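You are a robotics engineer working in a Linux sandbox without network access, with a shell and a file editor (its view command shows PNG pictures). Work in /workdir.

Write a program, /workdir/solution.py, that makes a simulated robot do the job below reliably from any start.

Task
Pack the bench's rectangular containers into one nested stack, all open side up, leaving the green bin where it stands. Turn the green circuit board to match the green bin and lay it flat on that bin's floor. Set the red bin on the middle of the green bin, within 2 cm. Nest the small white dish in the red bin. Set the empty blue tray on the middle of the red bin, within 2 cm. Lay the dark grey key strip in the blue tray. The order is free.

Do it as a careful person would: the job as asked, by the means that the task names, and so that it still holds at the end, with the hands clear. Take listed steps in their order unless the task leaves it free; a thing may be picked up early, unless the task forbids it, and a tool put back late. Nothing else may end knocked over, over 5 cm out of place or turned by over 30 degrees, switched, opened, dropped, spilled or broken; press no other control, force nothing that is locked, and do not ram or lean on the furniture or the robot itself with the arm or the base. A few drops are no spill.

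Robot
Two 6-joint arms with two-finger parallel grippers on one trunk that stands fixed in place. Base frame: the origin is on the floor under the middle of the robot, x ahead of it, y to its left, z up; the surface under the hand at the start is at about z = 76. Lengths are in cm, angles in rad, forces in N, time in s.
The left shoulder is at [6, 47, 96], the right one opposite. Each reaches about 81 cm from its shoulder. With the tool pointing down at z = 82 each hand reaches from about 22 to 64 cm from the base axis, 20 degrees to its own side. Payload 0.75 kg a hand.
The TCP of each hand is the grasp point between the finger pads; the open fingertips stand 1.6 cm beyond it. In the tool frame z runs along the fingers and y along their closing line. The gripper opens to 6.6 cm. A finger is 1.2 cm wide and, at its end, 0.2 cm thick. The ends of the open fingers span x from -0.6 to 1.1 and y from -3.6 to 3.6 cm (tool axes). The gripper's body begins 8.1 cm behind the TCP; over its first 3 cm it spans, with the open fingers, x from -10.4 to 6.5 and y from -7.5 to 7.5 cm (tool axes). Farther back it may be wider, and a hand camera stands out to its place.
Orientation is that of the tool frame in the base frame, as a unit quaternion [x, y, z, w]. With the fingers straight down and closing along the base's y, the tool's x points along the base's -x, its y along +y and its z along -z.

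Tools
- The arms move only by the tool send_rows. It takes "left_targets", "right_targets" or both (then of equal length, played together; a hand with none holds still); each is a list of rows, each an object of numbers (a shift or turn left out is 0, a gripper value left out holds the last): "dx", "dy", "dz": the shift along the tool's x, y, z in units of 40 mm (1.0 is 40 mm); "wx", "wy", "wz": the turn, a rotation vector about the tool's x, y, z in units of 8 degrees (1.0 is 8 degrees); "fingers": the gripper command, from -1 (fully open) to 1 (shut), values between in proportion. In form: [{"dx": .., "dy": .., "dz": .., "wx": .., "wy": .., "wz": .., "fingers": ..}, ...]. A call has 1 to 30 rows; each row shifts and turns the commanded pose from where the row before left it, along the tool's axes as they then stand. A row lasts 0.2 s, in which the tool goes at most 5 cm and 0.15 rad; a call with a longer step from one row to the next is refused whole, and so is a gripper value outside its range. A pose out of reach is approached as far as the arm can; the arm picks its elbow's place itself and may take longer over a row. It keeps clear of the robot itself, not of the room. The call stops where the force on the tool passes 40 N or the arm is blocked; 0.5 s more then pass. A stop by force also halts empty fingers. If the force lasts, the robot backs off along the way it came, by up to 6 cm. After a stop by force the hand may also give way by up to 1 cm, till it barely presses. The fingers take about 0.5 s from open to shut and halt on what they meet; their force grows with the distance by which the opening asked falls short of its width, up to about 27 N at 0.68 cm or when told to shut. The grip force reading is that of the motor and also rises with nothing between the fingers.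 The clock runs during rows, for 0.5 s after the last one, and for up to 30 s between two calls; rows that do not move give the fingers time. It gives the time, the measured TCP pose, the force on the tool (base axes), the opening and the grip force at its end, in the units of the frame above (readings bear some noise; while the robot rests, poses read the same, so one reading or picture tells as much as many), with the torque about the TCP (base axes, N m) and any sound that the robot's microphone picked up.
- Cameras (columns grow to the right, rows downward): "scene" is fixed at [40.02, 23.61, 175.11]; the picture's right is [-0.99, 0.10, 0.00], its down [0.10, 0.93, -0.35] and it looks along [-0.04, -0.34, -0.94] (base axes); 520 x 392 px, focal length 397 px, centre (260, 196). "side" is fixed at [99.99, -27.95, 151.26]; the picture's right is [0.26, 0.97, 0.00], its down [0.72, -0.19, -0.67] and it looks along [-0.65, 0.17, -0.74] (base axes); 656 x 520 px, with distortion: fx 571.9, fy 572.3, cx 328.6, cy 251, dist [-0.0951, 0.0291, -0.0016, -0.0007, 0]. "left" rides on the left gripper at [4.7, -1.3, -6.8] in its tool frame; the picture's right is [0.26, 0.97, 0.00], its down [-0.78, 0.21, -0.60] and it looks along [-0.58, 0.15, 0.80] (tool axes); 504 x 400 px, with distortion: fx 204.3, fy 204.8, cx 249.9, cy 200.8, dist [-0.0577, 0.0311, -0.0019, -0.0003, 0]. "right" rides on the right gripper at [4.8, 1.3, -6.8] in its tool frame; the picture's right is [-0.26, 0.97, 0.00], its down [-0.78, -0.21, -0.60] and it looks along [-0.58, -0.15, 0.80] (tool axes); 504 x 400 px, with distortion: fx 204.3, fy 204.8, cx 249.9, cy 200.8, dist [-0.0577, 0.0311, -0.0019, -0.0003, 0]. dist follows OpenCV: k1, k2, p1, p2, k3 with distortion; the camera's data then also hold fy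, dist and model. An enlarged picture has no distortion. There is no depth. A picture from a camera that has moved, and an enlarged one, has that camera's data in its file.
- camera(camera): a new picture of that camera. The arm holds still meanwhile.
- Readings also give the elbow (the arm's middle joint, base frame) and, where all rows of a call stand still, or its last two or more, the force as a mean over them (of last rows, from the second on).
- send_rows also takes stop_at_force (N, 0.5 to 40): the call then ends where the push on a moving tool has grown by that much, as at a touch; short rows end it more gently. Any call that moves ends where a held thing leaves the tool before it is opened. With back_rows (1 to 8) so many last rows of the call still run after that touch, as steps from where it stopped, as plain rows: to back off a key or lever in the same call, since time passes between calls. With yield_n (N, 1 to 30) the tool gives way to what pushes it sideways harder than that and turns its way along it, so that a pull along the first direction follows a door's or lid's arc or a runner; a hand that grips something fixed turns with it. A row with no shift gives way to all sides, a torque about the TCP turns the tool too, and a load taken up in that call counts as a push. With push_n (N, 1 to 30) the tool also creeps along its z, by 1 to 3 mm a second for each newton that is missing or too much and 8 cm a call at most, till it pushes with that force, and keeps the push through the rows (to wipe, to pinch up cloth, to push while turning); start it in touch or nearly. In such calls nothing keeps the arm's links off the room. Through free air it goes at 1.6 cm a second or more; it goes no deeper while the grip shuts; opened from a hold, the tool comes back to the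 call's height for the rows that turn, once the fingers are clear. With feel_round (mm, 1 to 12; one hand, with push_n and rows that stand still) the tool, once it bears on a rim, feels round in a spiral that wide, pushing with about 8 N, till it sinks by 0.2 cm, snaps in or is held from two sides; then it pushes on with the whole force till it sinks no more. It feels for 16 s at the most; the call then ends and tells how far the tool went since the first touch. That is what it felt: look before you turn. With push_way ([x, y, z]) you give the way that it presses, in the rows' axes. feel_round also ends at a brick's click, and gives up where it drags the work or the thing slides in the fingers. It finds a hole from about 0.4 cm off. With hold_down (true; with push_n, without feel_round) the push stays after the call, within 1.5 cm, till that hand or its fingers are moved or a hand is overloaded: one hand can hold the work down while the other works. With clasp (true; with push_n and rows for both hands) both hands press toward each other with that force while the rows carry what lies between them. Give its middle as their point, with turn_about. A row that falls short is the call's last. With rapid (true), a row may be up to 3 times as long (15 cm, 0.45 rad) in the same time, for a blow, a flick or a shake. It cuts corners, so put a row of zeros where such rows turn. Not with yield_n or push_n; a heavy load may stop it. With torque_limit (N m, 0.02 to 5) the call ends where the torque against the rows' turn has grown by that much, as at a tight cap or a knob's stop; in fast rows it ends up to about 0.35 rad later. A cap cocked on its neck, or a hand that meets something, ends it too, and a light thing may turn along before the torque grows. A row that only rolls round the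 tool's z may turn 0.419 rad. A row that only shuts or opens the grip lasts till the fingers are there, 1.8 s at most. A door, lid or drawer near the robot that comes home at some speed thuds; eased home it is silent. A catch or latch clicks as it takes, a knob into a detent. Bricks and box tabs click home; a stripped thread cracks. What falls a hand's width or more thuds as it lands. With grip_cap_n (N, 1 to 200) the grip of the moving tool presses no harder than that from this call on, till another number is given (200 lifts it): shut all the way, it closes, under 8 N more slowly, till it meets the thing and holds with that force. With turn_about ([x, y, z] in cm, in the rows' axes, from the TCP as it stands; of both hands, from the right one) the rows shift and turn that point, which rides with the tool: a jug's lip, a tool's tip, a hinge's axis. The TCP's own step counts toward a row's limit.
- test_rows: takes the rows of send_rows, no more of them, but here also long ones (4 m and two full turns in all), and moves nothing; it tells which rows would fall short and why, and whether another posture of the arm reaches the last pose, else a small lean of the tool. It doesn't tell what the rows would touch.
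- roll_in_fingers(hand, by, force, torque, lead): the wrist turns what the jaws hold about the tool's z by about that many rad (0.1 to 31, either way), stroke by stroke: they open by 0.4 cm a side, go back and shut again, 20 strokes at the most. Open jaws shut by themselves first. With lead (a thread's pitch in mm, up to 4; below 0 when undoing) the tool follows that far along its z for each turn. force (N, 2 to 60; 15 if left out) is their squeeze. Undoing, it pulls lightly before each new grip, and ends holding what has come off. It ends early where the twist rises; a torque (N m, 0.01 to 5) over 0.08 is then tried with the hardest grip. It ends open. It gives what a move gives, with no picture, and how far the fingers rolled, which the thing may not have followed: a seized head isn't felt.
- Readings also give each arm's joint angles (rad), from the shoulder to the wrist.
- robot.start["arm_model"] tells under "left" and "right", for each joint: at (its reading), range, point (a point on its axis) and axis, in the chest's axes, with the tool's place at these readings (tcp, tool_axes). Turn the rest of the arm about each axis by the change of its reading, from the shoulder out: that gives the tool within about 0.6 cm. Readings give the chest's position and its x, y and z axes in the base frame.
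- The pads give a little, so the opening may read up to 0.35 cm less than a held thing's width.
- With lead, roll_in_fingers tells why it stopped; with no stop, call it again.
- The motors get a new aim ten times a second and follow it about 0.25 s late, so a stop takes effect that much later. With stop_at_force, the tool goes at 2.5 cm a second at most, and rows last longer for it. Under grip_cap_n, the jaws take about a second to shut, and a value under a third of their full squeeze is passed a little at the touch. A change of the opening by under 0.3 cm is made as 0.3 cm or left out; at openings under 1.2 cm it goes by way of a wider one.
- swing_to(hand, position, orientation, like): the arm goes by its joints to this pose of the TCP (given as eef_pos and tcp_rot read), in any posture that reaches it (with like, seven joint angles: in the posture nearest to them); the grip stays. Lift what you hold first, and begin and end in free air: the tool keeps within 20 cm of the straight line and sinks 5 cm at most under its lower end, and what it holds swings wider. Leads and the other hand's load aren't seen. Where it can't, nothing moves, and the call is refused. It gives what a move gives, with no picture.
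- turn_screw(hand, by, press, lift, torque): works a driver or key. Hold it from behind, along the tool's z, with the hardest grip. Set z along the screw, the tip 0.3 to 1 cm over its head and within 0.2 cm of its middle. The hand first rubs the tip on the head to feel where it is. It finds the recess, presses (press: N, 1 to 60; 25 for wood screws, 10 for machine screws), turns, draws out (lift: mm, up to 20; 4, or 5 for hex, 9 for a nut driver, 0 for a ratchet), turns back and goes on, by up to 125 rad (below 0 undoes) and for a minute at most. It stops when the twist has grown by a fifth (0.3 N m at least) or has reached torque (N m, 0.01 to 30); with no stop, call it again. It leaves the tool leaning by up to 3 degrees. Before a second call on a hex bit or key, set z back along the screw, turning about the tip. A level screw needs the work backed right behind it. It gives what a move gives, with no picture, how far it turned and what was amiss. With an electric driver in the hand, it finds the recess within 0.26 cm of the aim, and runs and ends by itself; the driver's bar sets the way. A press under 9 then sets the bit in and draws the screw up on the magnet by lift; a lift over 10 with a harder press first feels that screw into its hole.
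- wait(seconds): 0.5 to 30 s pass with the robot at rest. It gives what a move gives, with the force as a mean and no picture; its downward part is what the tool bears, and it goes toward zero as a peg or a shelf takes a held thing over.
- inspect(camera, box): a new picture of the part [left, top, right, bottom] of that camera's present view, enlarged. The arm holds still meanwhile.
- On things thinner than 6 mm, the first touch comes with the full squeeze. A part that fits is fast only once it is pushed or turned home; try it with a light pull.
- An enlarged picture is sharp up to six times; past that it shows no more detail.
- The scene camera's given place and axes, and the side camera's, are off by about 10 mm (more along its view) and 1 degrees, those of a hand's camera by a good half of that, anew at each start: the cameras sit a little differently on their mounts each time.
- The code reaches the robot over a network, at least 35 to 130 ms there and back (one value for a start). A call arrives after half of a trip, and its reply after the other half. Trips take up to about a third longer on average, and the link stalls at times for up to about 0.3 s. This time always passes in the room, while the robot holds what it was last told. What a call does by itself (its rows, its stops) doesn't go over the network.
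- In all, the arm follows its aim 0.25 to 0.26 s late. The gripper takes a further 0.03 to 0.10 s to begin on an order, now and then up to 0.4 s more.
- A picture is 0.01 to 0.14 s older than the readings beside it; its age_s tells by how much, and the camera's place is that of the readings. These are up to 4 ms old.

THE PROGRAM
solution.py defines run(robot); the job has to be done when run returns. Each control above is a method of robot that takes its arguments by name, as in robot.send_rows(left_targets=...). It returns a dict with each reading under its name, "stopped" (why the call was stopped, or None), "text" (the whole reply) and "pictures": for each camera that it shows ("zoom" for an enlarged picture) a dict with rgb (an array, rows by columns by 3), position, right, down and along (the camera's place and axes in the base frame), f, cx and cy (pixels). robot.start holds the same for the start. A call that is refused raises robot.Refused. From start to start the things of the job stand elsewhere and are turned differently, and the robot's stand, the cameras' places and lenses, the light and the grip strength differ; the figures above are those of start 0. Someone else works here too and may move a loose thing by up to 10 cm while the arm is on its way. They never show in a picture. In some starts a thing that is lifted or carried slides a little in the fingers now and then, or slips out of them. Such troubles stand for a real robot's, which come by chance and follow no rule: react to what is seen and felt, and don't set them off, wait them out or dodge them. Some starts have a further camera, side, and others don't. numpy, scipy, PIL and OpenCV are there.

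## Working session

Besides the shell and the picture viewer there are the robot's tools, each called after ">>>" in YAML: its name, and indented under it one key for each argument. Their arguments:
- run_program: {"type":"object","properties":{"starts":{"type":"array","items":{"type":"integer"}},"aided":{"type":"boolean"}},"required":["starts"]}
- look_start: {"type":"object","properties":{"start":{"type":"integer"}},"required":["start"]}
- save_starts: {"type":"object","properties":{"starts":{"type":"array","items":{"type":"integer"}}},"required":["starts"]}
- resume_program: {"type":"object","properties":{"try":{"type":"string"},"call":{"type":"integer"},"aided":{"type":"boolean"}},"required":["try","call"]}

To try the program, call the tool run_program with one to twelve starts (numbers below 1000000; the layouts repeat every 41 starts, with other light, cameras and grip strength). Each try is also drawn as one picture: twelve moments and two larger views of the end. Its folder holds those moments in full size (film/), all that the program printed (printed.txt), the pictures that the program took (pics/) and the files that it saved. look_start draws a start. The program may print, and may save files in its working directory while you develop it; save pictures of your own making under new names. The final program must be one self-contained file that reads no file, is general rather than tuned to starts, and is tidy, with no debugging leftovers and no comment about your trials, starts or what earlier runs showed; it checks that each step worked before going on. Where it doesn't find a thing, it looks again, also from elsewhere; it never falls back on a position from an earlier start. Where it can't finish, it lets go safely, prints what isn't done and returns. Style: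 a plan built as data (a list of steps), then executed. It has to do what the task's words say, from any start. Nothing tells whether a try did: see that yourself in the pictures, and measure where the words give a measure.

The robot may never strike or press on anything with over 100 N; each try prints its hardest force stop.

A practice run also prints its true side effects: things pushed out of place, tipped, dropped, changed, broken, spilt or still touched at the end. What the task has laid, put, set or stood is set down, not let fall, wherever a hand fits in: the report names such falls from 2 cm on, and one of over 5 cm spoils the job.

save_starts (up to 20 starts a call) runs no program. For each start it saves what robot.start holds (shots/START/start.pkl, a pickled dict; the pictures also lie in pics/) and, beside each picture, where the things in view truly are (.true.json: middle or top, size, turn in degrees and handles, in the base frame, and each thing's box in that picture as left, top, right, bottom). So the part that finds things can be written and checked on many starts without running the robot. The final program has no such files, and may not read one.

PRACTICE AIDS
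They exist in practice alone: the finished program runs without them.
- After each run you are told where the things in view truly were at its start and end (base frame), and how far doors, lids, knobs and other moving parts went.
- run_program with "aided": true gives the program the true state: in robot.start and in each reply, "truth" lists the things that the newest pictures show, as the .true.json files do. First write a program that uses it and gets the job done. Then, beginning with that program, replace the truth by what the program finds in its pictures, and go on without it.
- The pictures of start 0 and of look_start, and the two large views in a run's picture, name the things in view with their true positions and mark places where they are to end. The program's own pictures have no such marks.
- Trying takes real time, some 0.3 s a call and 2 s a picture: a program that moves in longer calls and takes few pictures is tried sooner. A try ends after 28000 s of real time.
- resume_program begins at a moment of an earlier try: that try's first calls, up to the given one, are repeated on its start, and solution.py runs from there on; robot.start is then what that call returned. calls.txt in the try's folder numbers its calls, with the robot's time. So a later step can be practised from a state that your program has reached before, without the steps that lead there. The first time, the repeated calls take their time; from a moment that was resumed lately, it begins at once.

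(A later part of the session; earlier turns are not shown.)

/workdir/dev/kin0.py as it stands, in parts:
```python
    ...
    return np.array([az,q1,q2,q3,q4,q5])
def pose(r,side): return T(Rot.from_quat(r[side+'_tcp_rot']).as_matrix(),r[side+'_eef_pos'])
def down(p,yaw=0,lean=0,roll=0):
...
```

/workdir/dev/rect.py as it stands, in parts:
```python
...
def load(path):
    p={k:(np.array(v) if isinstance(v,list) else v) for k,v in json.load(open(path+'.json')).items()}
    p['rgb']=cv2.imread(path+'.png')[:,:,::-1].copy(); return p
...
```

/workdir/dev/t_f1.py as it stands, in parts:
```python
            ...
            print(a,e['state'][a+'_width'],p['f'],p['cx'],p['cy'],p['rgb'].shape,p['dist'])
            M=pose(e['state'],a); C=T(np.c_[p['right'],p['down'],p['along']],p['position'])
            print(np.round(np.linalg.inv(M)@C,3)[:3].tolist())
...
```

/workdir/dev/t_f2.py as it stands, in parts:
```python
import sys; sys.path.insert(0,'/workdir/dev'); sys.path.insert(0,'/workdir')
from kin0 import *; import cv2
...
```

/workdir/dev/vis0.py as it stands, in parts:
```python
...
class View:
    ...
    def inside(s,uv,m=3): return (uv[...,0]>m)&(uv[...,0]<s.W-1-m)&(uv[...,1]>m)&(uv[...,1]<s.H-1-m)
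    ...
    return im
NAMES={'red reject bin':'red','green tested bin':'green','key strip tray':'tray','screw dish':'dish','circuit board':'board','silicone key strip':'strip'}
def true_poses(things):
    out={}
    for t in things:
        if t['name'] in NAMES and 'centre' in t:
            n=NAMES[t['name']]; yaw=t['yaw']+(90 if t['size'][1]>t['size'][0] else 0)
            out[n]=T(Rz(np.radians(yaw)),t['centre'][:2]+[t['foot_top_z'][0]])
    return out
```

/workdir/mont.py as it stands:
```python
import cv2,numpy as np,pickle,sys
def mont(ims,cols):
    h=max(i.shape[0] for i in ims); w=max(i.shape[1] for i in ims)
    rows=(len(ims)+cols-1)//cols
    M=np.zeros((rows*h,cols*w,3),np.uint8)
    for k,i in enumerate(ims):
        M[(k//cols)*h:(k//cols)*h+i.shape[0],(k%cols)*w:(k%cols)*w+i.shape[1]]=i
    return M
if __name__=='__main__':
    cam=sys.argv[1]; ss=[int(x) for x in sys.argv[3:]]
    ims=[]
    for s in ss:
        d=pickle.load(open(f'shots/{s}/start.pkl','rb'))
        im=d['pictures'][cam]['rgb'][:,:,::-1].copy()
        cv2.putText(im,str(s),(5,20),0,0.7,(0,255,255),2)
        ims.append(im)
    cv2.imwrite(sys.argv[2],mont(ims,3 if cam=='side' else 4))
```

View /workdir/viz/f2board.png

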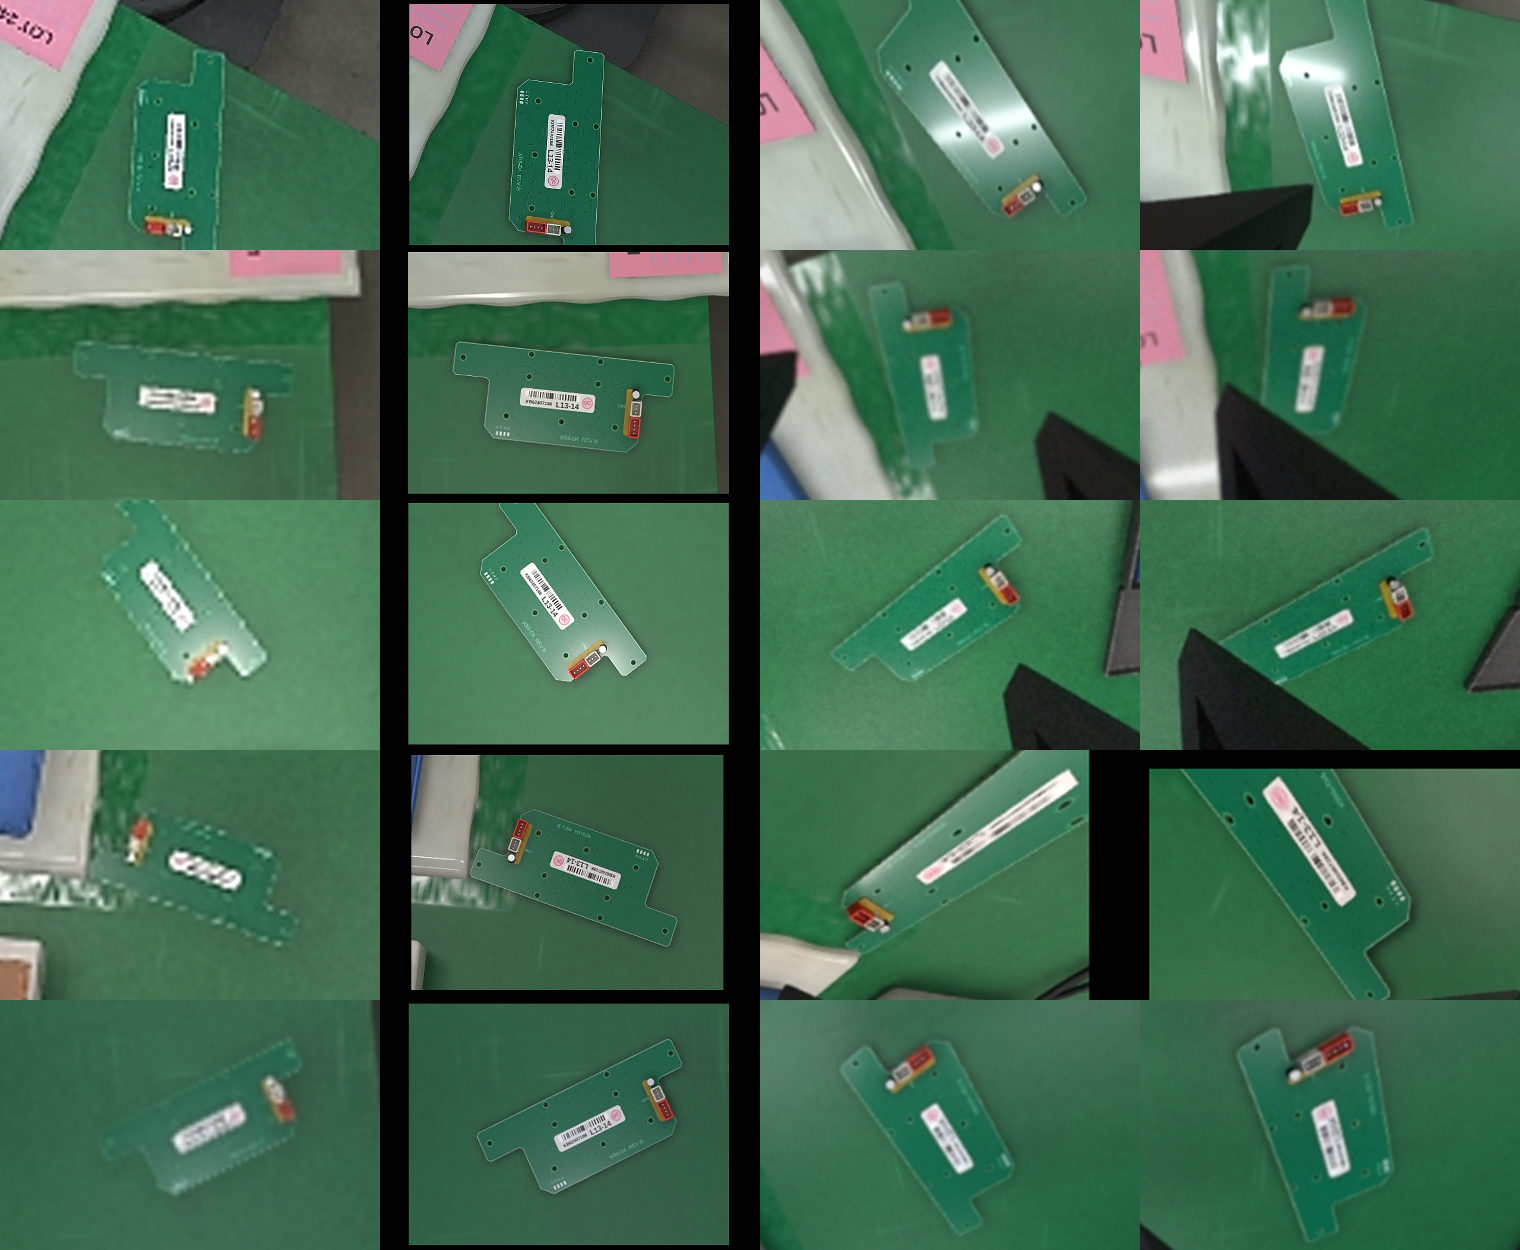

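```bash
mkdir -p /workdir/dev/parts; cd /workdir/dev/parts
cat > 10_geometry.py <<'E'
import itertools

import cv2
import numpy as np
from scipy.spatial.transform import Rotation

# ---------------------------------------------------------------- geometry (cm, rad)

UP = np.array([0.0, 0.0, 1.0])
DEG = np.pi / 180


def turn(axis, angle):
    """Rotation matrices about a coordinate axis, for one angle or an array of them."""
    c, s = np.cos(angle), np.sin(angle)
    i, j = (axis + 1) % 3, (axis + 2) % 3
    R = np.zeros(np.shape(angle) + (3, 3))
    R[..., axis, axis] = 1
    R[..., i, i], R[..., i, j], R[..., j, i], R[..., j, j] = c, -s, s, c
    return R


def frame(R=np.eye(3), p=(0, 0, 0)):
    M = np.eye(4)
    M[:3, :3], M[:3, 3] = R, p
    return M


def flat(p, yaw=0.0):
    return frame(turn(2, yaw), p)


def inverse(M):
    return frame(M[:3, :3].T, -M[:3, :3].T @ M[:3, 3])


def apply(M, points):
    return points @ M[:3, :3].T + M[:3, 3]


def nudge(M, d):
    """M shifted by d[:3] and turned about its own origin by the rotation vector d[3:]."""
    return frame(Rotation.from_rotvec(d[3:]).as_matrix() @ M[:3, :3], M[:3, 3] + d[:3])


def offset(A, B):
    """The nudge that takes B to A."""
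    return np.r_[A[:3, 3] - B[:3, 3], Rotation.from_matrix(A[:3, :3] @ B[:3, :3].T).as_rotvec()]


def shifted(M, d):
    return frame(M[:3, :3], M[:3, 3] + d)


def yaw_of(M):
    return np.arctan2(M[1, 0], M[0, 0])


def tilt_of(M):
    return np.arccos(np.clip(M[2, 2], -1, 1))


def wrap(angle, period=2 * np.pi):
    return (angle + period / 2) % period - period / 2


def unit(v):
    return v / np.maximum(np.linalg.norm(v, axis=-1, keepdims=True), 1e-9)


def ramp(x, zero, one):
    return np.clip((x - zero) / (one - zero), 0, 1)


def grid(*axes):
    return np.stack(np.meshgrid(*axes, indexing="ij"), -1).reshape(-1, len(axes)).astype(float)


# ---------------------------------------------------------------- the arms' build

SHOULDER = {"left": np.array([6.0, 47.0, 96.0]), "right": np.array([6.0, -47.0, 96.0])}
UPPER_ARM, FOREARM, HAND, ELBOW_OFFSET = 30.594, 30.0, 19.98, 0.1974
FULL_OPENING = 6.6
TIP = 1.6


def skeleton(side, q):
    """Elbow, wrist and tool pose at the joint angles q."""
    waist = turn(2, q[0])
    elbow = SHOULDER[side] + waist @ turn(1, q[1] + ELBOW_OFFSET)[:, 2] * UPPER_ARM
    forearm = waist @ turn(1, q[1] + q[2])
    wrist = elbow + forearm[:, 2] * FOREARM
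    R = forearm @ turn(2, q[3]) @ turn(1, q[4]) @ turn(2, q[5])
    return elbow, wrist, frame(R, wrist + R[:, 2] * HAND)


def forward(side, q):
    return skeleton(side, q)[2]


def joints_for(side, M):
    """Joint angles for one tool pose or an array of them; out of reach the elbow comes out straight."""
    R = M[..., :3, :3]
    w = M[..., :3, 3] - HAND * R[..., 2] - SHOULDER[side]
    waist, out = np.arctan2(w[..., 1], w[..., 0]), np.hypot(w[..., 0], w[..., 1])
    cosine = (out ** 2 + w[..., 2] ** 2 - UPPER_ARM ** 2 - FOREARM ** 2) / (2 * UPPER_ARM * FOREARM)
    bend = np.arccos(np.clip(cosine, -1, 1))
    lift = np.arctan2(out, w[..., 2]) - np.arctan2(FOREARM * np.sin(bend), UPPER_ARM + FOREARM * np.cos(bend))
    W = np.swapaxes(turn(2, waist) @ turn(1, lift + bend), -1, -2) @ R
    return np.stack([waist, lift - ELBOW_OFFSET, bend + ELBOW_OFFSET, np.arctan2(W[..., 1, 2], W[..., 0, 2]),
                     np.arccos(np.clip(W[..., 2, 2], -1, 1)), np.arctan2(W[..., 2, 1], -W[..., 2, 0])], -1)


def finger_corners(sign, opening, heights):
    """Corners of one finger's cross-sections at these heights above its tip, in the tool frame."""
    h = np.asarray(heights, float)
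    back, front = -0.2 - 0.46 * h, 0.95 + 0.17 * h + 0.25 * np.maximum(h - 4.5, 0)
    inner, outer = opening / 2 + 0.06 * h, opening / 2 + np.minimum(0.2 + 0.45 * h, 3.0)
    return np.concatenate([np.c_[x, sign * y, TIP - h] for x in (back, front) for y in (inner, outer)])

E
cat > 20_shapes.py <<'E'

# ---------------------------------------------------------------- what the things look like


def hsv(rgb):
    out = cv2.cvtColor(np.ascontiguousarray(rgb, np.float32) / 255, cv2.COLOR_RGB2HSV)
    return out[..., 0], out[..., 1], out[..., 2]


def coloured(hue, half_width, saturation):
    def match(rgb):
        h, s, v = hsv(rgb)
        return (ramp(np.abs(wrap(h - hue, 360)), 1.5 * half_width, half_width)
                * ramp(s, 0.6 * saturation, saturation) * ramp(v, 0.08, 0.16))
    return match


def pale(rgb):
    _, s, v = hsv(rgb)
    return ramp(s, 0.42, 0.28) * ramp(v, 0.25, 0.42)


def slate(rgb):
    _, s, v = hsv(rgb)
    return ramp(v, 0.62, 0.48) * ramp(v, 0.08, 0.14) * ramp(s, 0.62, 0.48) * ramp(rgb[..., 2] - rgb[..., :2].max(-1), -8, 3)


def black(rgb):
    return ramp(rgb.max(-1), 85, 60) * ramp(np.ptp(rgb, axis=-1), 32, 20)


def anything(rgb):
    return np.ones(rgb.shape[:-1], np.float32)


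def polygon(corners, z, step=0.4):
    """Points along a counter-clockwise outline, with their outward normals."""
    corners = np.c_[corners, np.full(len(corners), z)]
    points, normals = [], []
    for a, b in zip(corners, np.roll(corners, -1, 0)):
        n = max(1, round(np.linalg.norm(b - a) / step))
        points += [a + (b - a) * (i + 0.5) / n for i in range(n)]
        normals += [unit(np.cross(b - a, UP))] * n
    return np.array(points), np.array(normals)


def rounded(length, width, radius, z):
    arcs = [np.array([sx * (length / 2 - radius), sy * (width / 2 - radius)]) + radius * np.array([np.cos(a), np.sin(a)])
            for k, (sx, sy) in enumerate([(1, 1), (-1, 1), (-1, -1), (1, -1)])
            for a in (k + np.linspace(0, 1, 4)) * np.pi / 2]
    return polygon(arcs, z)


def level(points, normals, kind, colour):
    """A group of level edges: points, tangents, outward normals, how they show, and the colour within."""
    return points, np.cross(UP, normals), normals, kind, colour


def patch(x0, x1, y0, y1, step=0.3):
    return grid(np.arange(x0, x1 + 1e-6, step), np.arange(y0, y1 + 1e-6, step), [0])


class Shape:
    """A thing in its own frame: x along its length, the origin under its middle.

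    outline and patches (points, colour, weight) make the template that is searched for at the height
    face; edges() gives what is then fitted.
    """
    period = np.pi
    wall = None

    def hides(self, eye, points):
        return np.zeros(len(points), bool)


class Box(Shape):
    wall = 0.2

    def __init__(self, size, colour):
        self.size, self.colour, self.face = np.array(size), colour, size[2]
        self.outline = P, N = rounded(size[0], size[1], 0.8, 0)
        self.patches = [(np.r_[P - 0.6 * N, 0.5 * P], colour, 0.6), (P + 0.8 * N, colour, -0.4)]

    def edges(self, eye):
        (P, N), rim = self.outline, self.size[2] * UP
        facing = np.sum(unit(eye - P) * N, 1)
        near, plain = facing > 0, facing > 0.15
        groups = [level(P[~near] + rim, N[~near], "step", self.colour), level(P[near], N[near], "step", self.colour),
                  level(P[plain] + rim - 0.1 * N[plain], N[plain], "ridge", self.colour)]
        heights = np.arange(0.4, self.size[2] - 0.2, 0.4)[:, None]
        for i in np.nonzero(near != np.roll(near, 1))[0]:
            i = i if near[i] else i - 1
            ones = np.ones_like(heights)
            groups.append((P[i] + heights * UP, ones * UP, ones * unit(np.cross(UP, eye - P[i])) *
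                           np.sign(np.cross(UP, eye - P[i]) @ P[i]), "step", self.colour))
        return groups

    def hides(self, eye, points):
        """Which points lie behind a wall or the floor, as seen from eye."""
        half, ray = self.size * [0.5, 0.5, 1], points - eye
        ray = np.where(np.abs(ray) < 1e-9, 1e-9, ray)
        a, b = (half * [-1, -1, 0] - eye) / ray, (half - eye) / ray
        enter, leave = np.minimum(a, b), np.maximum(a, b).min(1)
        first = np.where(enter.argmax(1) == 2, leave, enter.max(1))
        return (enter.max(1) < leave) & (first > 0) & (first < 1 - 0.4 / np.linalg.norm(ray, axis=1))


class Dish(Box):
    """Pale on a pale mat: it shows by its bright rim against its shaded inside."""

    def __init__(self, size):
        super().__init__(size, pale)
        P, N = self.outline
        self.outline = P - 0.15 * N, N
        self.patches = [(np.r_[P - 0.6 * N, 0.5 * P], pale, 0.3)]

    def edges(self, eye):
        P, N = self.outline
        return [level(P - 0.05 * N + self.size[2] * UP, -N, "bright", pale)]


class Strip(Shape):
    size, face = np.array([13.1, 1.6, 0.9]), 0.85

    def __init__(self):
        self.outline = P, N = polygon(np.array([(1, 1), (-1, 1), (-1, -1), (1, -1)]) * self.size[:2] / 2, 0, 0.3)
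        self.patches = [(patch(-6.3, 6.3, -0.45, 0.45), slate, 0.7), (P + 0.6 * N, slate, -0.7)]

    def edges(self, eye):
        P, N = self.outline
        plain = np.abs(np.abs(P[:, 0]) - 2.3) > 0.4
        z = np.where(np.sum((eye - P) * N, 1) > 0, 0.6, 0.9)
        return [level((P + z[:, None] * UP)[plain], N[plain], "dark", slate)]


class Board(Shape):
    size, face, period = np.array([14.8, 5.9, 0.9]), 0.16, 2 * np.pi
    CORNERS = [(7.4, 2.95), (-7.4, 2.95), (-7.4, 0.85), (-4.88, 0.85), (-4.88, -2.3), (-4.2, -2.95), (4.75, -2.95),
               (5.4, -2.3), (5.4, 0.85), (7.4, 0.85)]
    LABEL = [(2.32, 0.5), (-2.71, 0.5), (-2.71, -0.68), (2.32, -0.68)]
    HOLES = [(-6.8, 1.98), (7.0, 1.98), (-2.25, 2.63), (2.4, 2.63), (-2.25, 1.18), (2.4, 1.18), (-3.49, -1.46),
             (0.22, -1.46), (3.81, -1.46)]

    def __init__(self):
        self.border, self.label = polygon(self.CORNERS, self.face, 0.5), polygon(self.LABEL, self.face, 0.25)
        self.outline = tuple(np.r_[a, b] for a, b in zip(self.border, self.label))
        self.patches = [(patch(-2.5, 2.1, -0.4, 0.2), pale, 0.6), (self.label[0] + 0.7 * self.label[1], pale, -0.6),
                        (patch(4.5, 5.4, -1.7, -0.5), CONNECTOR, 0.5), (patch(-3, 3, -2, 2), CONNECTOR, -0.5)]

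    def edges(self, eye):
        holes = np.c_[self.HOLES, np.full(len(self.HOLES), self.face)]
        return [level(*self.label, "bright", pale), level(*self.border, "ridge", anything),
                level(np.repeat(holes, 4, 0), np.tile([[1.0, 0, 0], [0, 1, 0]], (2 * len(holes), 1)), "spot", anything)]


class Fingers(Shape):
    """The outline of the wide open fingers' ends, in the tool frame."""
    params = np.array([-0.15, 0.95, 0.0, 0.2, 0.46, 0.17, 0.07, 0.43])

    def edges(self, eye):
        xa, xb, y0, t, ka, kb, kin, kout = self.params
        groups = []
        for s in (-1, 1):
            y = FULL_OPENING / 2
            lines = [((xa + 0.15, s * (y + y0), TIP), (1, 0, 0), xb - xa - 0.3, (0, -s, 0.3)),
                     ((xa, s * (y + y0), TIP), (-ka, s * kin, -1), 3.0, (0, -s, 0)),
                     ((xb, s * (y + t), TIP), (kb, s * kout, -1), 3.0, (1, s, 0))]
            for start, way, length, out in lines:
                along = np.linspace(0.0 if length < 1 else 0.2, length, 8 if length < 1 else 20)[:, None]
                ones = np.ones_like(along)
                groups.append((start + along * way, ones * way, ones * out, "step", black))
        return groups


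CONNECTOR = coloured(15, 28, 0.4)
SHAPES = {"green bin": Box((18, 11, 6), coloured(135, 22, 0.3)), "red bin": Box((18, 11, 6), coloured(0, 18, 0.4)),
          "blue tray": Box((16, 10.5, 2.2), coloured(217, 14, 0.33)), "white dish": Dish((8.5, 6, 1.8)),
          "key strip": Strip(), "circuit board": Board()}

E
cat > 30_vision.py <<'E'

# ---------------------------------------------------------------- finding things in a picture


class View:
    """A picture with its camera; pose is where the camera is believed to be, covered what the robot hides."""

    def __init__(self, camera, picture):
        self.camera = camera
        axes = Rotation.from_matrix(np.c_[picture["right"], picture["down"], picture["along"]]).as_matrix()
        self.read = self.pose = frame(axes, picture["position"])
        self.rgb = cv2.GaussianBlur(picture["rgb"].astype(np.float32), (0, 0), 0.6)
        self.f = np.array([picture["f"], picture.get("fy", picture["f"])])
        self.centre = np.array([picture["cx"], picture["cy"]]) - 0.5
        self.dist = picture.get("dist", np.zeros(5))
        self.size = np.array(self.rgb.shape[1::-1])
        self.covered = np.zeros(self.rgb.shape[:2], np.float32)

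    def depth(self, points):
        return np.maximum((points - self.pose[:3, 3]) @ self.pose[:3, 2], 1e-3)

    def pixels(self, points):
        xy = np.clip((points - self.pose[:3, 3]) @ self.pose[:3, :2] / self.depth(points)[..., None], -2.5, 2.5)
        x, y = xy[..., 0], xy[..., 1]
        (k1, k2, p1, p2), r2 = self.dist[:4], x * x + y * y
        g = 1 + k1 * r2 + k2 * r2 * r2
        return np.stack([x * g + 2 * p1 * x * y + p2 * (r2 + 2 * x * x),
                         y * g + p1 * (r2 + 2 * y * y) + 2 * p2 * x * y], -1) * self.f + self.centre

    def colours(self, uv):
        return cv2.remap(self.rgb, uv.astype(np.float32), None, cv2.INTER_LINEAR, borderMode=cv2.BORDER_REPLICATE)

    def shows(self, uv):
        """Whether a two-dimensional array of pixels lies in the picture and clear of the robot."""
        return cv2.remap(self.covered, uv.astype(np.float32), None, cv2.INTER_LINEAR, borderValue=1) < 0.1

    def cover(self, points, margin):
        """Marks the hull of these points, widened by margin pixels, as hidden."""
        points = points[self.depth(points) > 0.5]
        if len(points) > 2:
            hull = cv2.convexHull(self.pixels(points).round().astype(np.int32))
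            cv2.fillConvexPoly(self.covered, hull, 1)
            cv2.polylines(self.covered, [hull], True, 1, 2 * margin + 1)


def search(view, shape, guess, span, swing, count):
    """The count best (score, pose) within span (x, y) and swing of guess, in the plane of guess."""
    fine, cell = 0.1, 0.3
    radius = int(np.hypot(*shape.size[:2]) / 2 / cell) + 5
    cells = np.ceil(np.array(span) / cell).astype(int)
    xs, ys = [np.arange(-3 * (n + radius) - 1, 3 * (n + radius) + 2) * fine for n in cells]
    uv = view.pixels(apply(guess, grid(xs, ys, [shape.face]))).reshape(len(xs), len(ys), 2)
    rgb = view.colours(uv)
    shown = cv2.erode(view.shows(uv).astype(np.float32), np.ones((5, 5)))

    gx, gy = (cv2.Sobel(rgb, cv2.CV_32F, *order, scale=1 / 8) for order in ((0, 1), (1, 0)))
    xx, yy, xy = (gx * gx).sum(2), (gy * gy).sum(2), (gx * gy).sum(2)
    energy = xx + yy + 3.0 ** 2
    colours = list(dict.fromkeys(colour for _, colour, _ in shape.patches))
    maps = np.dstack([(xx - yy) / energy, 2 * xy / energy] + [colour(rgb) for colour in colours]) * shown[..., None]
    maps = np.ascontiguousarray(cv2.GaussianBlur(maps.astype(np.float32), (0, 0), 1.8)[1::3, 1::3])

    step = 0.45 / np.hypot(*shape.size[:2]) * 2
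    yaws = np.arange(-np.ceil(min(swing, shape.period / 2) / step), np.ceil(min(swing, shape.period / 2) / step) + 1) * step
    scores = []
    for yaw in yaws:
        R = turn(2, yaw)
        template = np.zeros((2 * radius + 1, 2 * radius + 1, maps.shape[2]), np.float32)
        P, N = (a @ R.T for a in shape.outline)
        layers = [(P, 0, N[:, 0] ** 2 - N[:, 1] ** 2), (P, 1, 2 * N[:, 0] * N[:, 1])]
        layers += [(points @ R.T, 2 + colours.index(colour), weight) for points, colour, weight in shape.patches]
        for points, channel, weight in layers:
            i, j = (np.round(points[:, :2] / cell).astype(int) + radius).T
            np.add.at(template[..., channel], (i, j), weight / len(points))
        scores.append(cv2.matchTemplate(maps, template, cv2.TM_CCORR))
    scores, found = np.array(scores), []
    for _ in range(count):
        k, i, j = np.unravel_index(scores.argmax(), scores.shape)
        found.append((scores[k, i, j], guess @ flat([(i - cells[0]) * cell, (j - cells[1]) * cell, 0], yaws[k])))
        scores[np.abs(wrap(yaws - yaws[k], shape.period)) < 0.3, max(i - 5, 0):i + 6, max(j - 5, 0):j + 6] = -1
    return found


def edge_response(kind, colour, profiles):
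    """Along colour profiles that run outward across an edge: how strong the edge is, and how well it fits."""
    def at(values, k):
        return values[:, 8 + k:values.shape[1] - 8 + k]

    match, grey = colour(profiles), profiles.sum(2) / 1.7
    if kind == "step":
        within, beyond = np.minimum(at(match, -4), at(match, -7)), np.minimum(at(match, 4), at(match, 7))
        return np.linalg.norm(at(profiles, 1) - at(profiles, -1), axis=2), within * (1 - 0.8 * beyond)
    grey = -grey if kind in ("dark", "spot") else grey
    if kind in ("bright", "dark"):
        return np.maximum(at(grey, -1) - at(grey, 1), 0), at(match, -3)
    stands_out = at(grey, 0) > np.maximum(at(grey, -5), at(grey, 5))
    return (stands_out * np.maximum(at(grey, 0) - (at(grey, -4) + at(grey, 4)) / 2, 0),
            np.minimum(at(match, -5), at(match, 5)))


def measure_edges(view, shape, pose, reach, blockers):
    """For the shape's visible edge points: the point, where it shows, the direction across it, pixels per step
    and a weight. Also the share of the points that is in view. reach is in steps of about half a pixel."""
    rows, total = [], 0
    for P, T, N, kind, colour in shape.edges(apply(inverse(pose), view.pose[:3, 3])):
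        total += len(P)
        if not len(P):
            continue
        X = apply(pose, P)
        uv = view.pixels(X)
        along = unit(view.pixels(apply(pose, P + 0.05 * T)) - uv)
        across = along[:, ::-1] * [1, -1]
        across *= np.where(np.sum(across * (view.pixels(apply(pose, P + 0.05 * N)) - uv), 1) < 0, -1, 1)[:, None]
        keep = view.shows(uv[None])[0]
        for other, M in blockers:
            keep &= ~other.hides(apply(inverse(M), view.pose[:3, 3]), apply(inverse(M), X))
        if not keep.any():
            continue
        P, X, uv, along, across = P[keep], X[keep], uv[keep], along[keep], across[keep]
        step = np.clip(0.045 * view.f[0] / view.depth(X), 0.5, 2.0)[:, None]
        steps = np.arange(-reach - 8, reach + 9)
        line = uv[:, None] + steps[None, :, None] * (step * across)[:, None]
        profiles = sum(view.colours(line + k * (step * along)[:, None]) for k in (-1.5, 0, 1.5)) / 3
        strength, fits = edge_response(kind, colour, profiles)
        peak = np.zeros_like(strength)
        peak[:, 1:-1] = (strength[:, 1:-1] >= strength[:, :-2]) & (strength[:, 1:-1] > strength[:, 2:])
        weight = peak * fits * strength / (strength + 10) * view.shows(line[:, 8:-8])
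        j = np.clip((weight * np.exp(-0.5 * (steps[8:-8] / reach) ** 2)).argmax(1), 1, 2 * reach - 1)
        i = np.arange(len(j))
        a, b, c = strength[i, j - 1], strength[i, j], strength[i, j + 1]
        at = steps[8 + j] + 0.5 * np.clip((a - c) / np.minimum(a - 2 * b + c, -1e-6), -1, 1)
        rows.append(np.c_[P, uv + at[:, None] * step * across, across, step, weight[i, j]])
    rows = np.vstack(rows) if rows else np.zeros((0, 9))
    return rows, len(rows) / total


class Match:
    """The pose that fits a shape's edges best, starting from start and held to prior by its covariance."""

    def __init__(self, view, shape, start, prior, covariance, blockers=(), reaches=(14, 9, 6, 4)):
        pose, stiffness = start, np.linalg.inv(covariance)
        self.support, self.information = 0.0, np.zeros((6, 6))
        for reach in reaches:
            rows, self.visible = measure_edges(view, shape, pose, reach, blockers)
            if len(rows) < 8:
                self.support = 0.0
                break
            P, seen, across, step, weight = rows[:, :3], rows[:, 3:5], rows[:, 5:7], rows[:, 7], rows[:, 8]
            for cut in np.maximum(reach * np.array([1.0, 0.8, 0.6, 0.45]), 2.5):
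                X = apply(pose, P)
                uv = view.pixels(X)
                miss = np.sum((seen - uv) * across, 1) / step
                G = np.stack([np.sum((view.pixels(X + 0.01 * e) - uv) * across, 1) / step / 0.01 for e in np.eye(3)], 1)
                J = np.c_[G, np.cross(X - pose[:3, 3], G)]
                w = weight * np.clip(1 - (miss / cut) ** 2, 0, 1) ** 2
                self.information = 0.15 * J.T @ (w[:, None] * J)
                pull = 0.15 * J.T @ (w * miss) - stiffness @ offset(pose, prior)
                pose = nudge(pose, np.linalg.solve(self.information + stiffness, pull))
            self.support, self.rows, self.weights = w.mean(), rows, w
        self.pose = pose
        self.surprise = offset(pose, prior) @ stiffness @ offset(pose, prior)

E
cd /workdir; cat > dev/build.sh <<'E'
#!/bin/bash
cat /workdir/dev/parts/*.py > /workdir/dev/prog.py
E
chmod +x dev/build.sh; dev/build.sh
cat > dev/dbg.py <<'E'
import sys; sys.path.insert(0,'/workdir/dev'); sys.path.insert(0,'/workdir')
import pickle, numpy as np, cv2, json
from prog import *
from mont import mont
np.set_printoptions(precision=2,suppress=True,linewidth=170)
NAMES={'red reject bin':'red bin','green tested bin':'green bin','key strip tray':'blue tray','screw dish':'white dish','circuit board':'circuit board','silicone key strip':'key strip'}
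def true_poses(things):
    out={}
    for t in things:
        if t['name'] in NAMES and 'centre' in t:
            n=NAMES[t['name']]; yaw=t['yaw']+(90 if t['size'][1]>t['size'][0] else 0)
            out[n]=flat(t['centre'][:2]+[t['foot_top_z'][0]],yaw*DEG)
    return out
def tool_read(r,side): return frame(Rotation.from_quat(r[side+'_tcp_rot']).as_matrix(),r[side+'_eef_pos'])
def canvas(view,k=2):
    im=np.clip(view.rgb[:,:,::-1],0,255).astype(np.uint8).copy()
    cs,_=cv2.findContours((view.covered>.5).astype(np.uint8),cv2.RETR_LIST,cv2.CHAIN_APPROX_NONE)
    im=cv2.resize(im,None,fx=k,fy=k,interpolation=cv2.INTER_CUBIC)
    cv2.drawContours(im,[(c*k).astype(np.int32) for c in cs],-1,(255,128,0),1)
    return im
def dot(im,u,col,k=2,r=1): cv2.circle(im,tuple(np.round((np.clip(u,-9999,9999)+.5)*k-.5).astype(int).tolist()),r,col,-1)
def draw(im,view,shape,M,col=(0,255,255),k=2):
    for P,*_ in shape.edges(apply(inverse(M),view.pose[:3,3])):
        if len(P):
            for u in view.pixels(apply(M,P)): dot(im,u,col,k)
def draw_match(im,view,shape,m,k=2):
    draw(im,view,shape,m.pose,k=k)
    if hasattr(m,'rows'):
        for u,w in zip(m.rows[:,3:5],m.weights):
            if w>.15: dot(im,u,(255,0,255),k)
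E
cat > dev/t_fing.py <<'E'
from dbg import *
F=Fingers(); data=[]
def fit_fingers(v):
    best=None; cov=np.diag([.8,.8,.8,.012,.012,.012])**2
    piv=v.pose[:3,3]; A=np.eye(6); A[:3,3:]=np.array([[0,-piv[2],piv[1]],[piv[2],0,-piv[0]],[-piv[1],piv[0],0]]); cov=A@cov@A.T
    for d in grid([-.8,0,.8],[-.8,0,.8],[0]):
        m=Match(v,F,frame(p=v.pose[:3,:3]@d),np.eye(4),cov,reaches=(24,14,8,4))
        if best is None or m.support>best.support: best=m
    return best
ims=[]
for s in range(60):
    d=pickle.load(open(f'/workdir/shots/{s}/start.pkl','rb'))
    for a in ('left','right'):
        v=View(a,d['pictures'][a]); v.pose=inverse(tool_read(d,a))@v.read
        m=fit_fingers(v); data.append((s,a,v,m))
        if s<3: im=canvas(v); draw_match(im,v,F,m); ims.append(im[200:520,150:850])
pickle.dump([(s,a,v.pose,m.pose,m.support) for s,a,v,m in data],open('/tmp/fing.pkl','wb'))
cv2.imwrite('/workdir/viz/fing.png',mont(ims,2))
for a in ('left','right'):
    E=np.array([offset(inverse(m.pose)@v.pose,v.pose) for s,b,v,m in data if b==a and m.support>.4]); E[:,3:]/=DEG
    print(a,len(E),E.mean(0),E.std(0),np.abs(E).max(0))
print(np.sort([m.support for *_,m in data]))
E
cd dev; time python t_fing.py
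```

```text
left 60 [-0.09  0.04  0.3   0.11  0.38 -0.06] [0.42 0.32 0.46 0.11 0.09 0.19] [1.21 0.77 1.19 0.29 0.58 0.58]
right 55 [ 0.03 -0.06  0.11 -0.14  0.23  0.08] [0.55 0.44 0.82 0.17 0.07 0.2 ] [1.43 1.37 2.33 0.57 0.37 0.45]
[0.31 0.36 0.38 0.39 0.39 0.4  0.4  0.4  0.4  0.4  0.4  0.41 0.41 0.41 0.41 0.41 0.41 0.42 0.42 0.43 0.43 0.43 0.43 0.44 0.44 0.44 0.44 0.44 0.45 0.45 0.45 0.45 0.45
 0.46 0.46 0.46 0.46 0.46 0.46 0.46 0.47 0.47 0.47 0.47 0.47 0.47 0.47 0.47 0.47 0.47 0.48 0.48 0.49 0.49 0.5  0.51 0.51 0.51 0.51 0.51 0.51 0.52 0.52 0.52 0.52 0.52
 0.52 0.52 0.53 0.53 0.53 0.53 0.53 0.53 0.53 0.54 0.54 0.54 0.54 0.54 0.54 0.54 0.54 0.54 0.54 0.54 0.54 0.55 0.55 0.55 0.55 0.55 0.55 0.55 0.55 0.55 0.55 0.55 0.56
 0.56 0.56 0.56 0.57 0.57 0.57 0.57 0.57 0.57 0.57 0.57 0.57 0.57 0.58 0.58 0.58 0.58 0.59 0.59 0.59 0.59]
real	0m19.221s
user	0m18.259s
sys	0m0.662s
```

View /workdir/viz/fing.png

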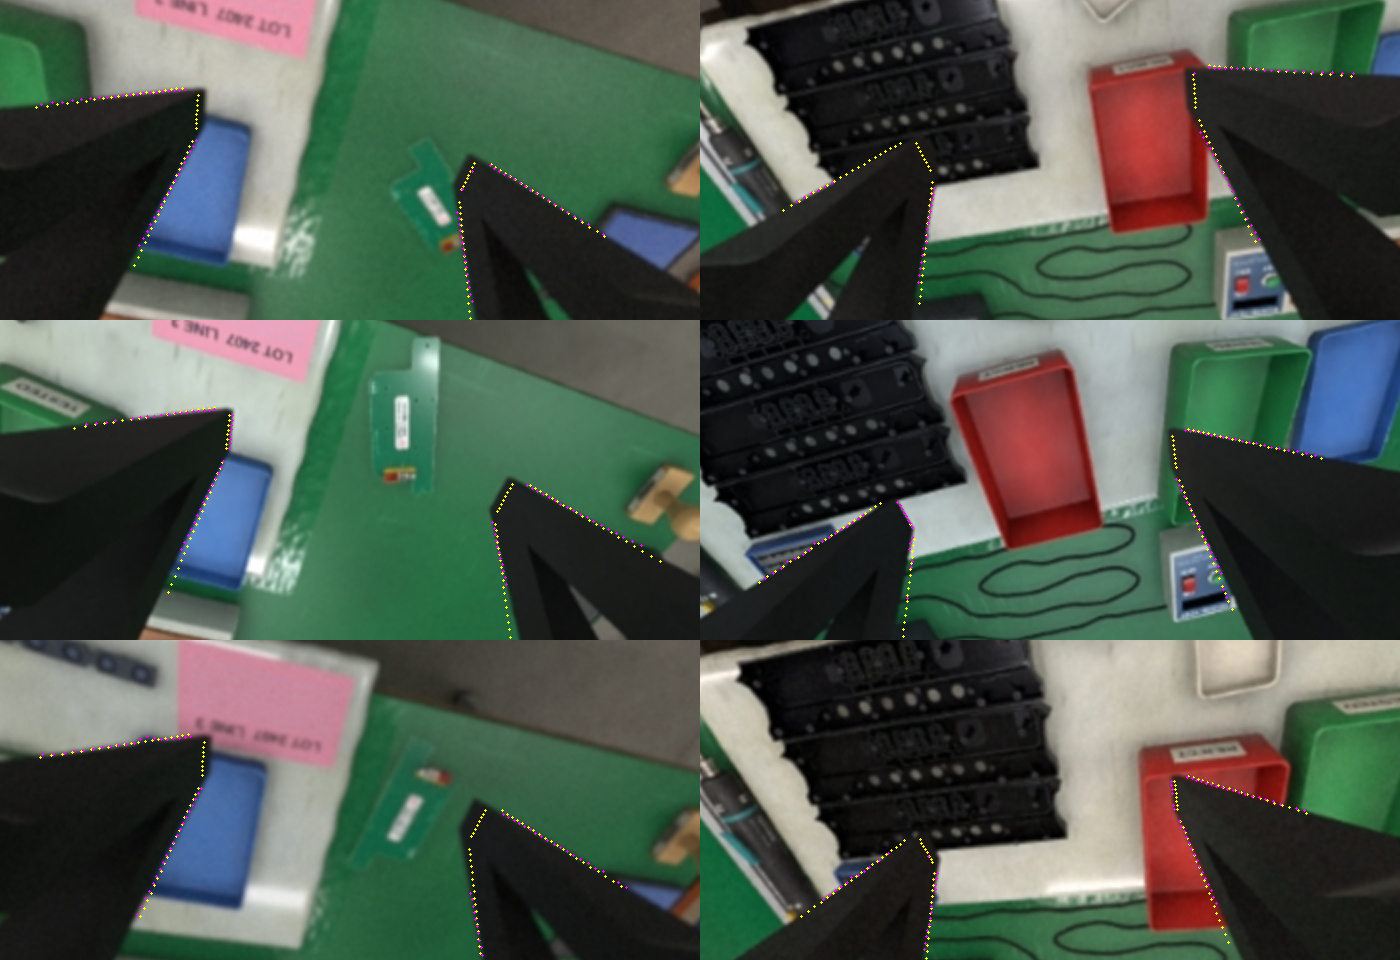

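```bash
cd /workdir/dev; cat > t_fing2.py <<'E'
from dbg import *
from scipy.optimize import least_squares
from scipy.sparse import lil_matrix
F=Fingers()
D=pickle.load(open('/tmp/fing.pkl','rb')); items=[]
for s,a,vp,mp,sup in D:
    if a=='right' and sup<0.45: continue
    d=pickle.load(open(f'/workdir/shots/{s}/start.pkl','rb')); v=View(a,d['pictures'][a]); v.nom=vp; v.pose=inverse(mp)@vp; items.append(v)
class One(Shape):
    def __init__(s,g): s.g=g
    def edges(s,eye): return [s.g]
p0=F.params.copy()
for rnd,reach in enumerate((14,8,5)):
    obs=[]
    for v in items:
        o=[]
        for gi,g in enumerate(F.edges(None)):
            rows,_=measure_edges(v,One(g),np.eye(4),reach,())
            rows=rows[rows[:,8]>.5]
            if len(rows)>2: o.append((gi,rows[:,3:5]))
        obs.append(o)
    def res(x):
        F.params=x[:8]; G=F.edges(None); out=[(x[:8]-p0)/[.3,.3,.03,.1,.1,.1,.05,.1]]
        for k,(v,o) in enumerate(zip(items,obs)):
            d=x[8+6*k:14+6*k]; v.pose=nudge(v.nom,d); r=[d/[.45,.45,.45,.008,.008,.008]]
            for gi,uv in o:
                e=v.pixels(G[gi][0]); j=np.clip(np.linalg.norm(uv[:,None]-e[None],axis=2).argmin(1),0,len(e)-2)
                t=unit(e[j+1]-e[j]); w=uv-e[j]; r.append((w[:,0]*t[:,1]-w[:,1]*t[:,0])/0.5)
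            out.append(np.concatenate(r))
        res.sizes=[len(o) for o in out]
        return np.concatenate(out)
    x=np.r_[F.params,np.concatenate([offset(v.pose,v.nom) for v in items])]
    r=res(x); S=lil_matrix((len(r),len(x))); S[:,:8]=1; c=np.cumsum(res.sizes)
    for k in range(len(items)): S[c[k]:c[k+1],8+6*k:14+6*k]=1
    sol=least_squares(res,x,jac_sparsity=S,loss='soft_l1',x_scale='jac',max_nfev=25); r=res(sol.x)
    E=sol.x[8:].reshape(-1,6).copy(); E[:,3:]/=DEG
    print(np.round(sol.x[:8],3).tolist(),'rms px',np.median(np.abs(r))*.5*1.48)
    for a in ('left','right'):
        k=[v.camera==a for v in items]; print(a,sum(k),E[k].mean(0),E[k].std(0))
E
time python t_fing2.py
```

```text
[-0.093, 0.868, -0.067, 0.154, 0.339, 0.213, 0.089, 0.404] rms px 0.13100854046807478
left 60 [-0.02  0.06  0.1   0.08  0.04  0.04] [0.43 0.31 0.56 0.34 0.38 0.31]
right 30 [-0.01  0.17  0.    0.56  0.15  1.12] [0.52 0.5  0.9  1.77 1.2  2.75]
[-0.105, 0.857, -0.047, 0.187, 0.339, 0.215, 0.089, 0.4] rms px 0.09774999428318068
left 60 [0.   0.06 0.05 0.09 0.02 0.05] [0.43 0.31 0.56 0.33 0.34 0.31]
right 30 [ 0.02  0.23 -0.02  0.64  0.07  1.5 ] [0.53 0.55 0.87 1.89 1.01 3.59]
[-0.107, 0.853, -0.045, 0.197, 0.341, 0.214, 0.09, 0.403] rms px 0.09282115161595235
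left 60 [0.   0.05 0.04 0.07 0.02 0.05] [0.43 0.31 0.56 0.33 0.33 0.31]
right 30 [ 0.03  0.24 -0.02  0.67 -0.03  1.55] [0.53 0.58 0.84 1.97 0.6  3.85]
real	0m35.626s
user	0m35.153s
sys	0m0.328s
```

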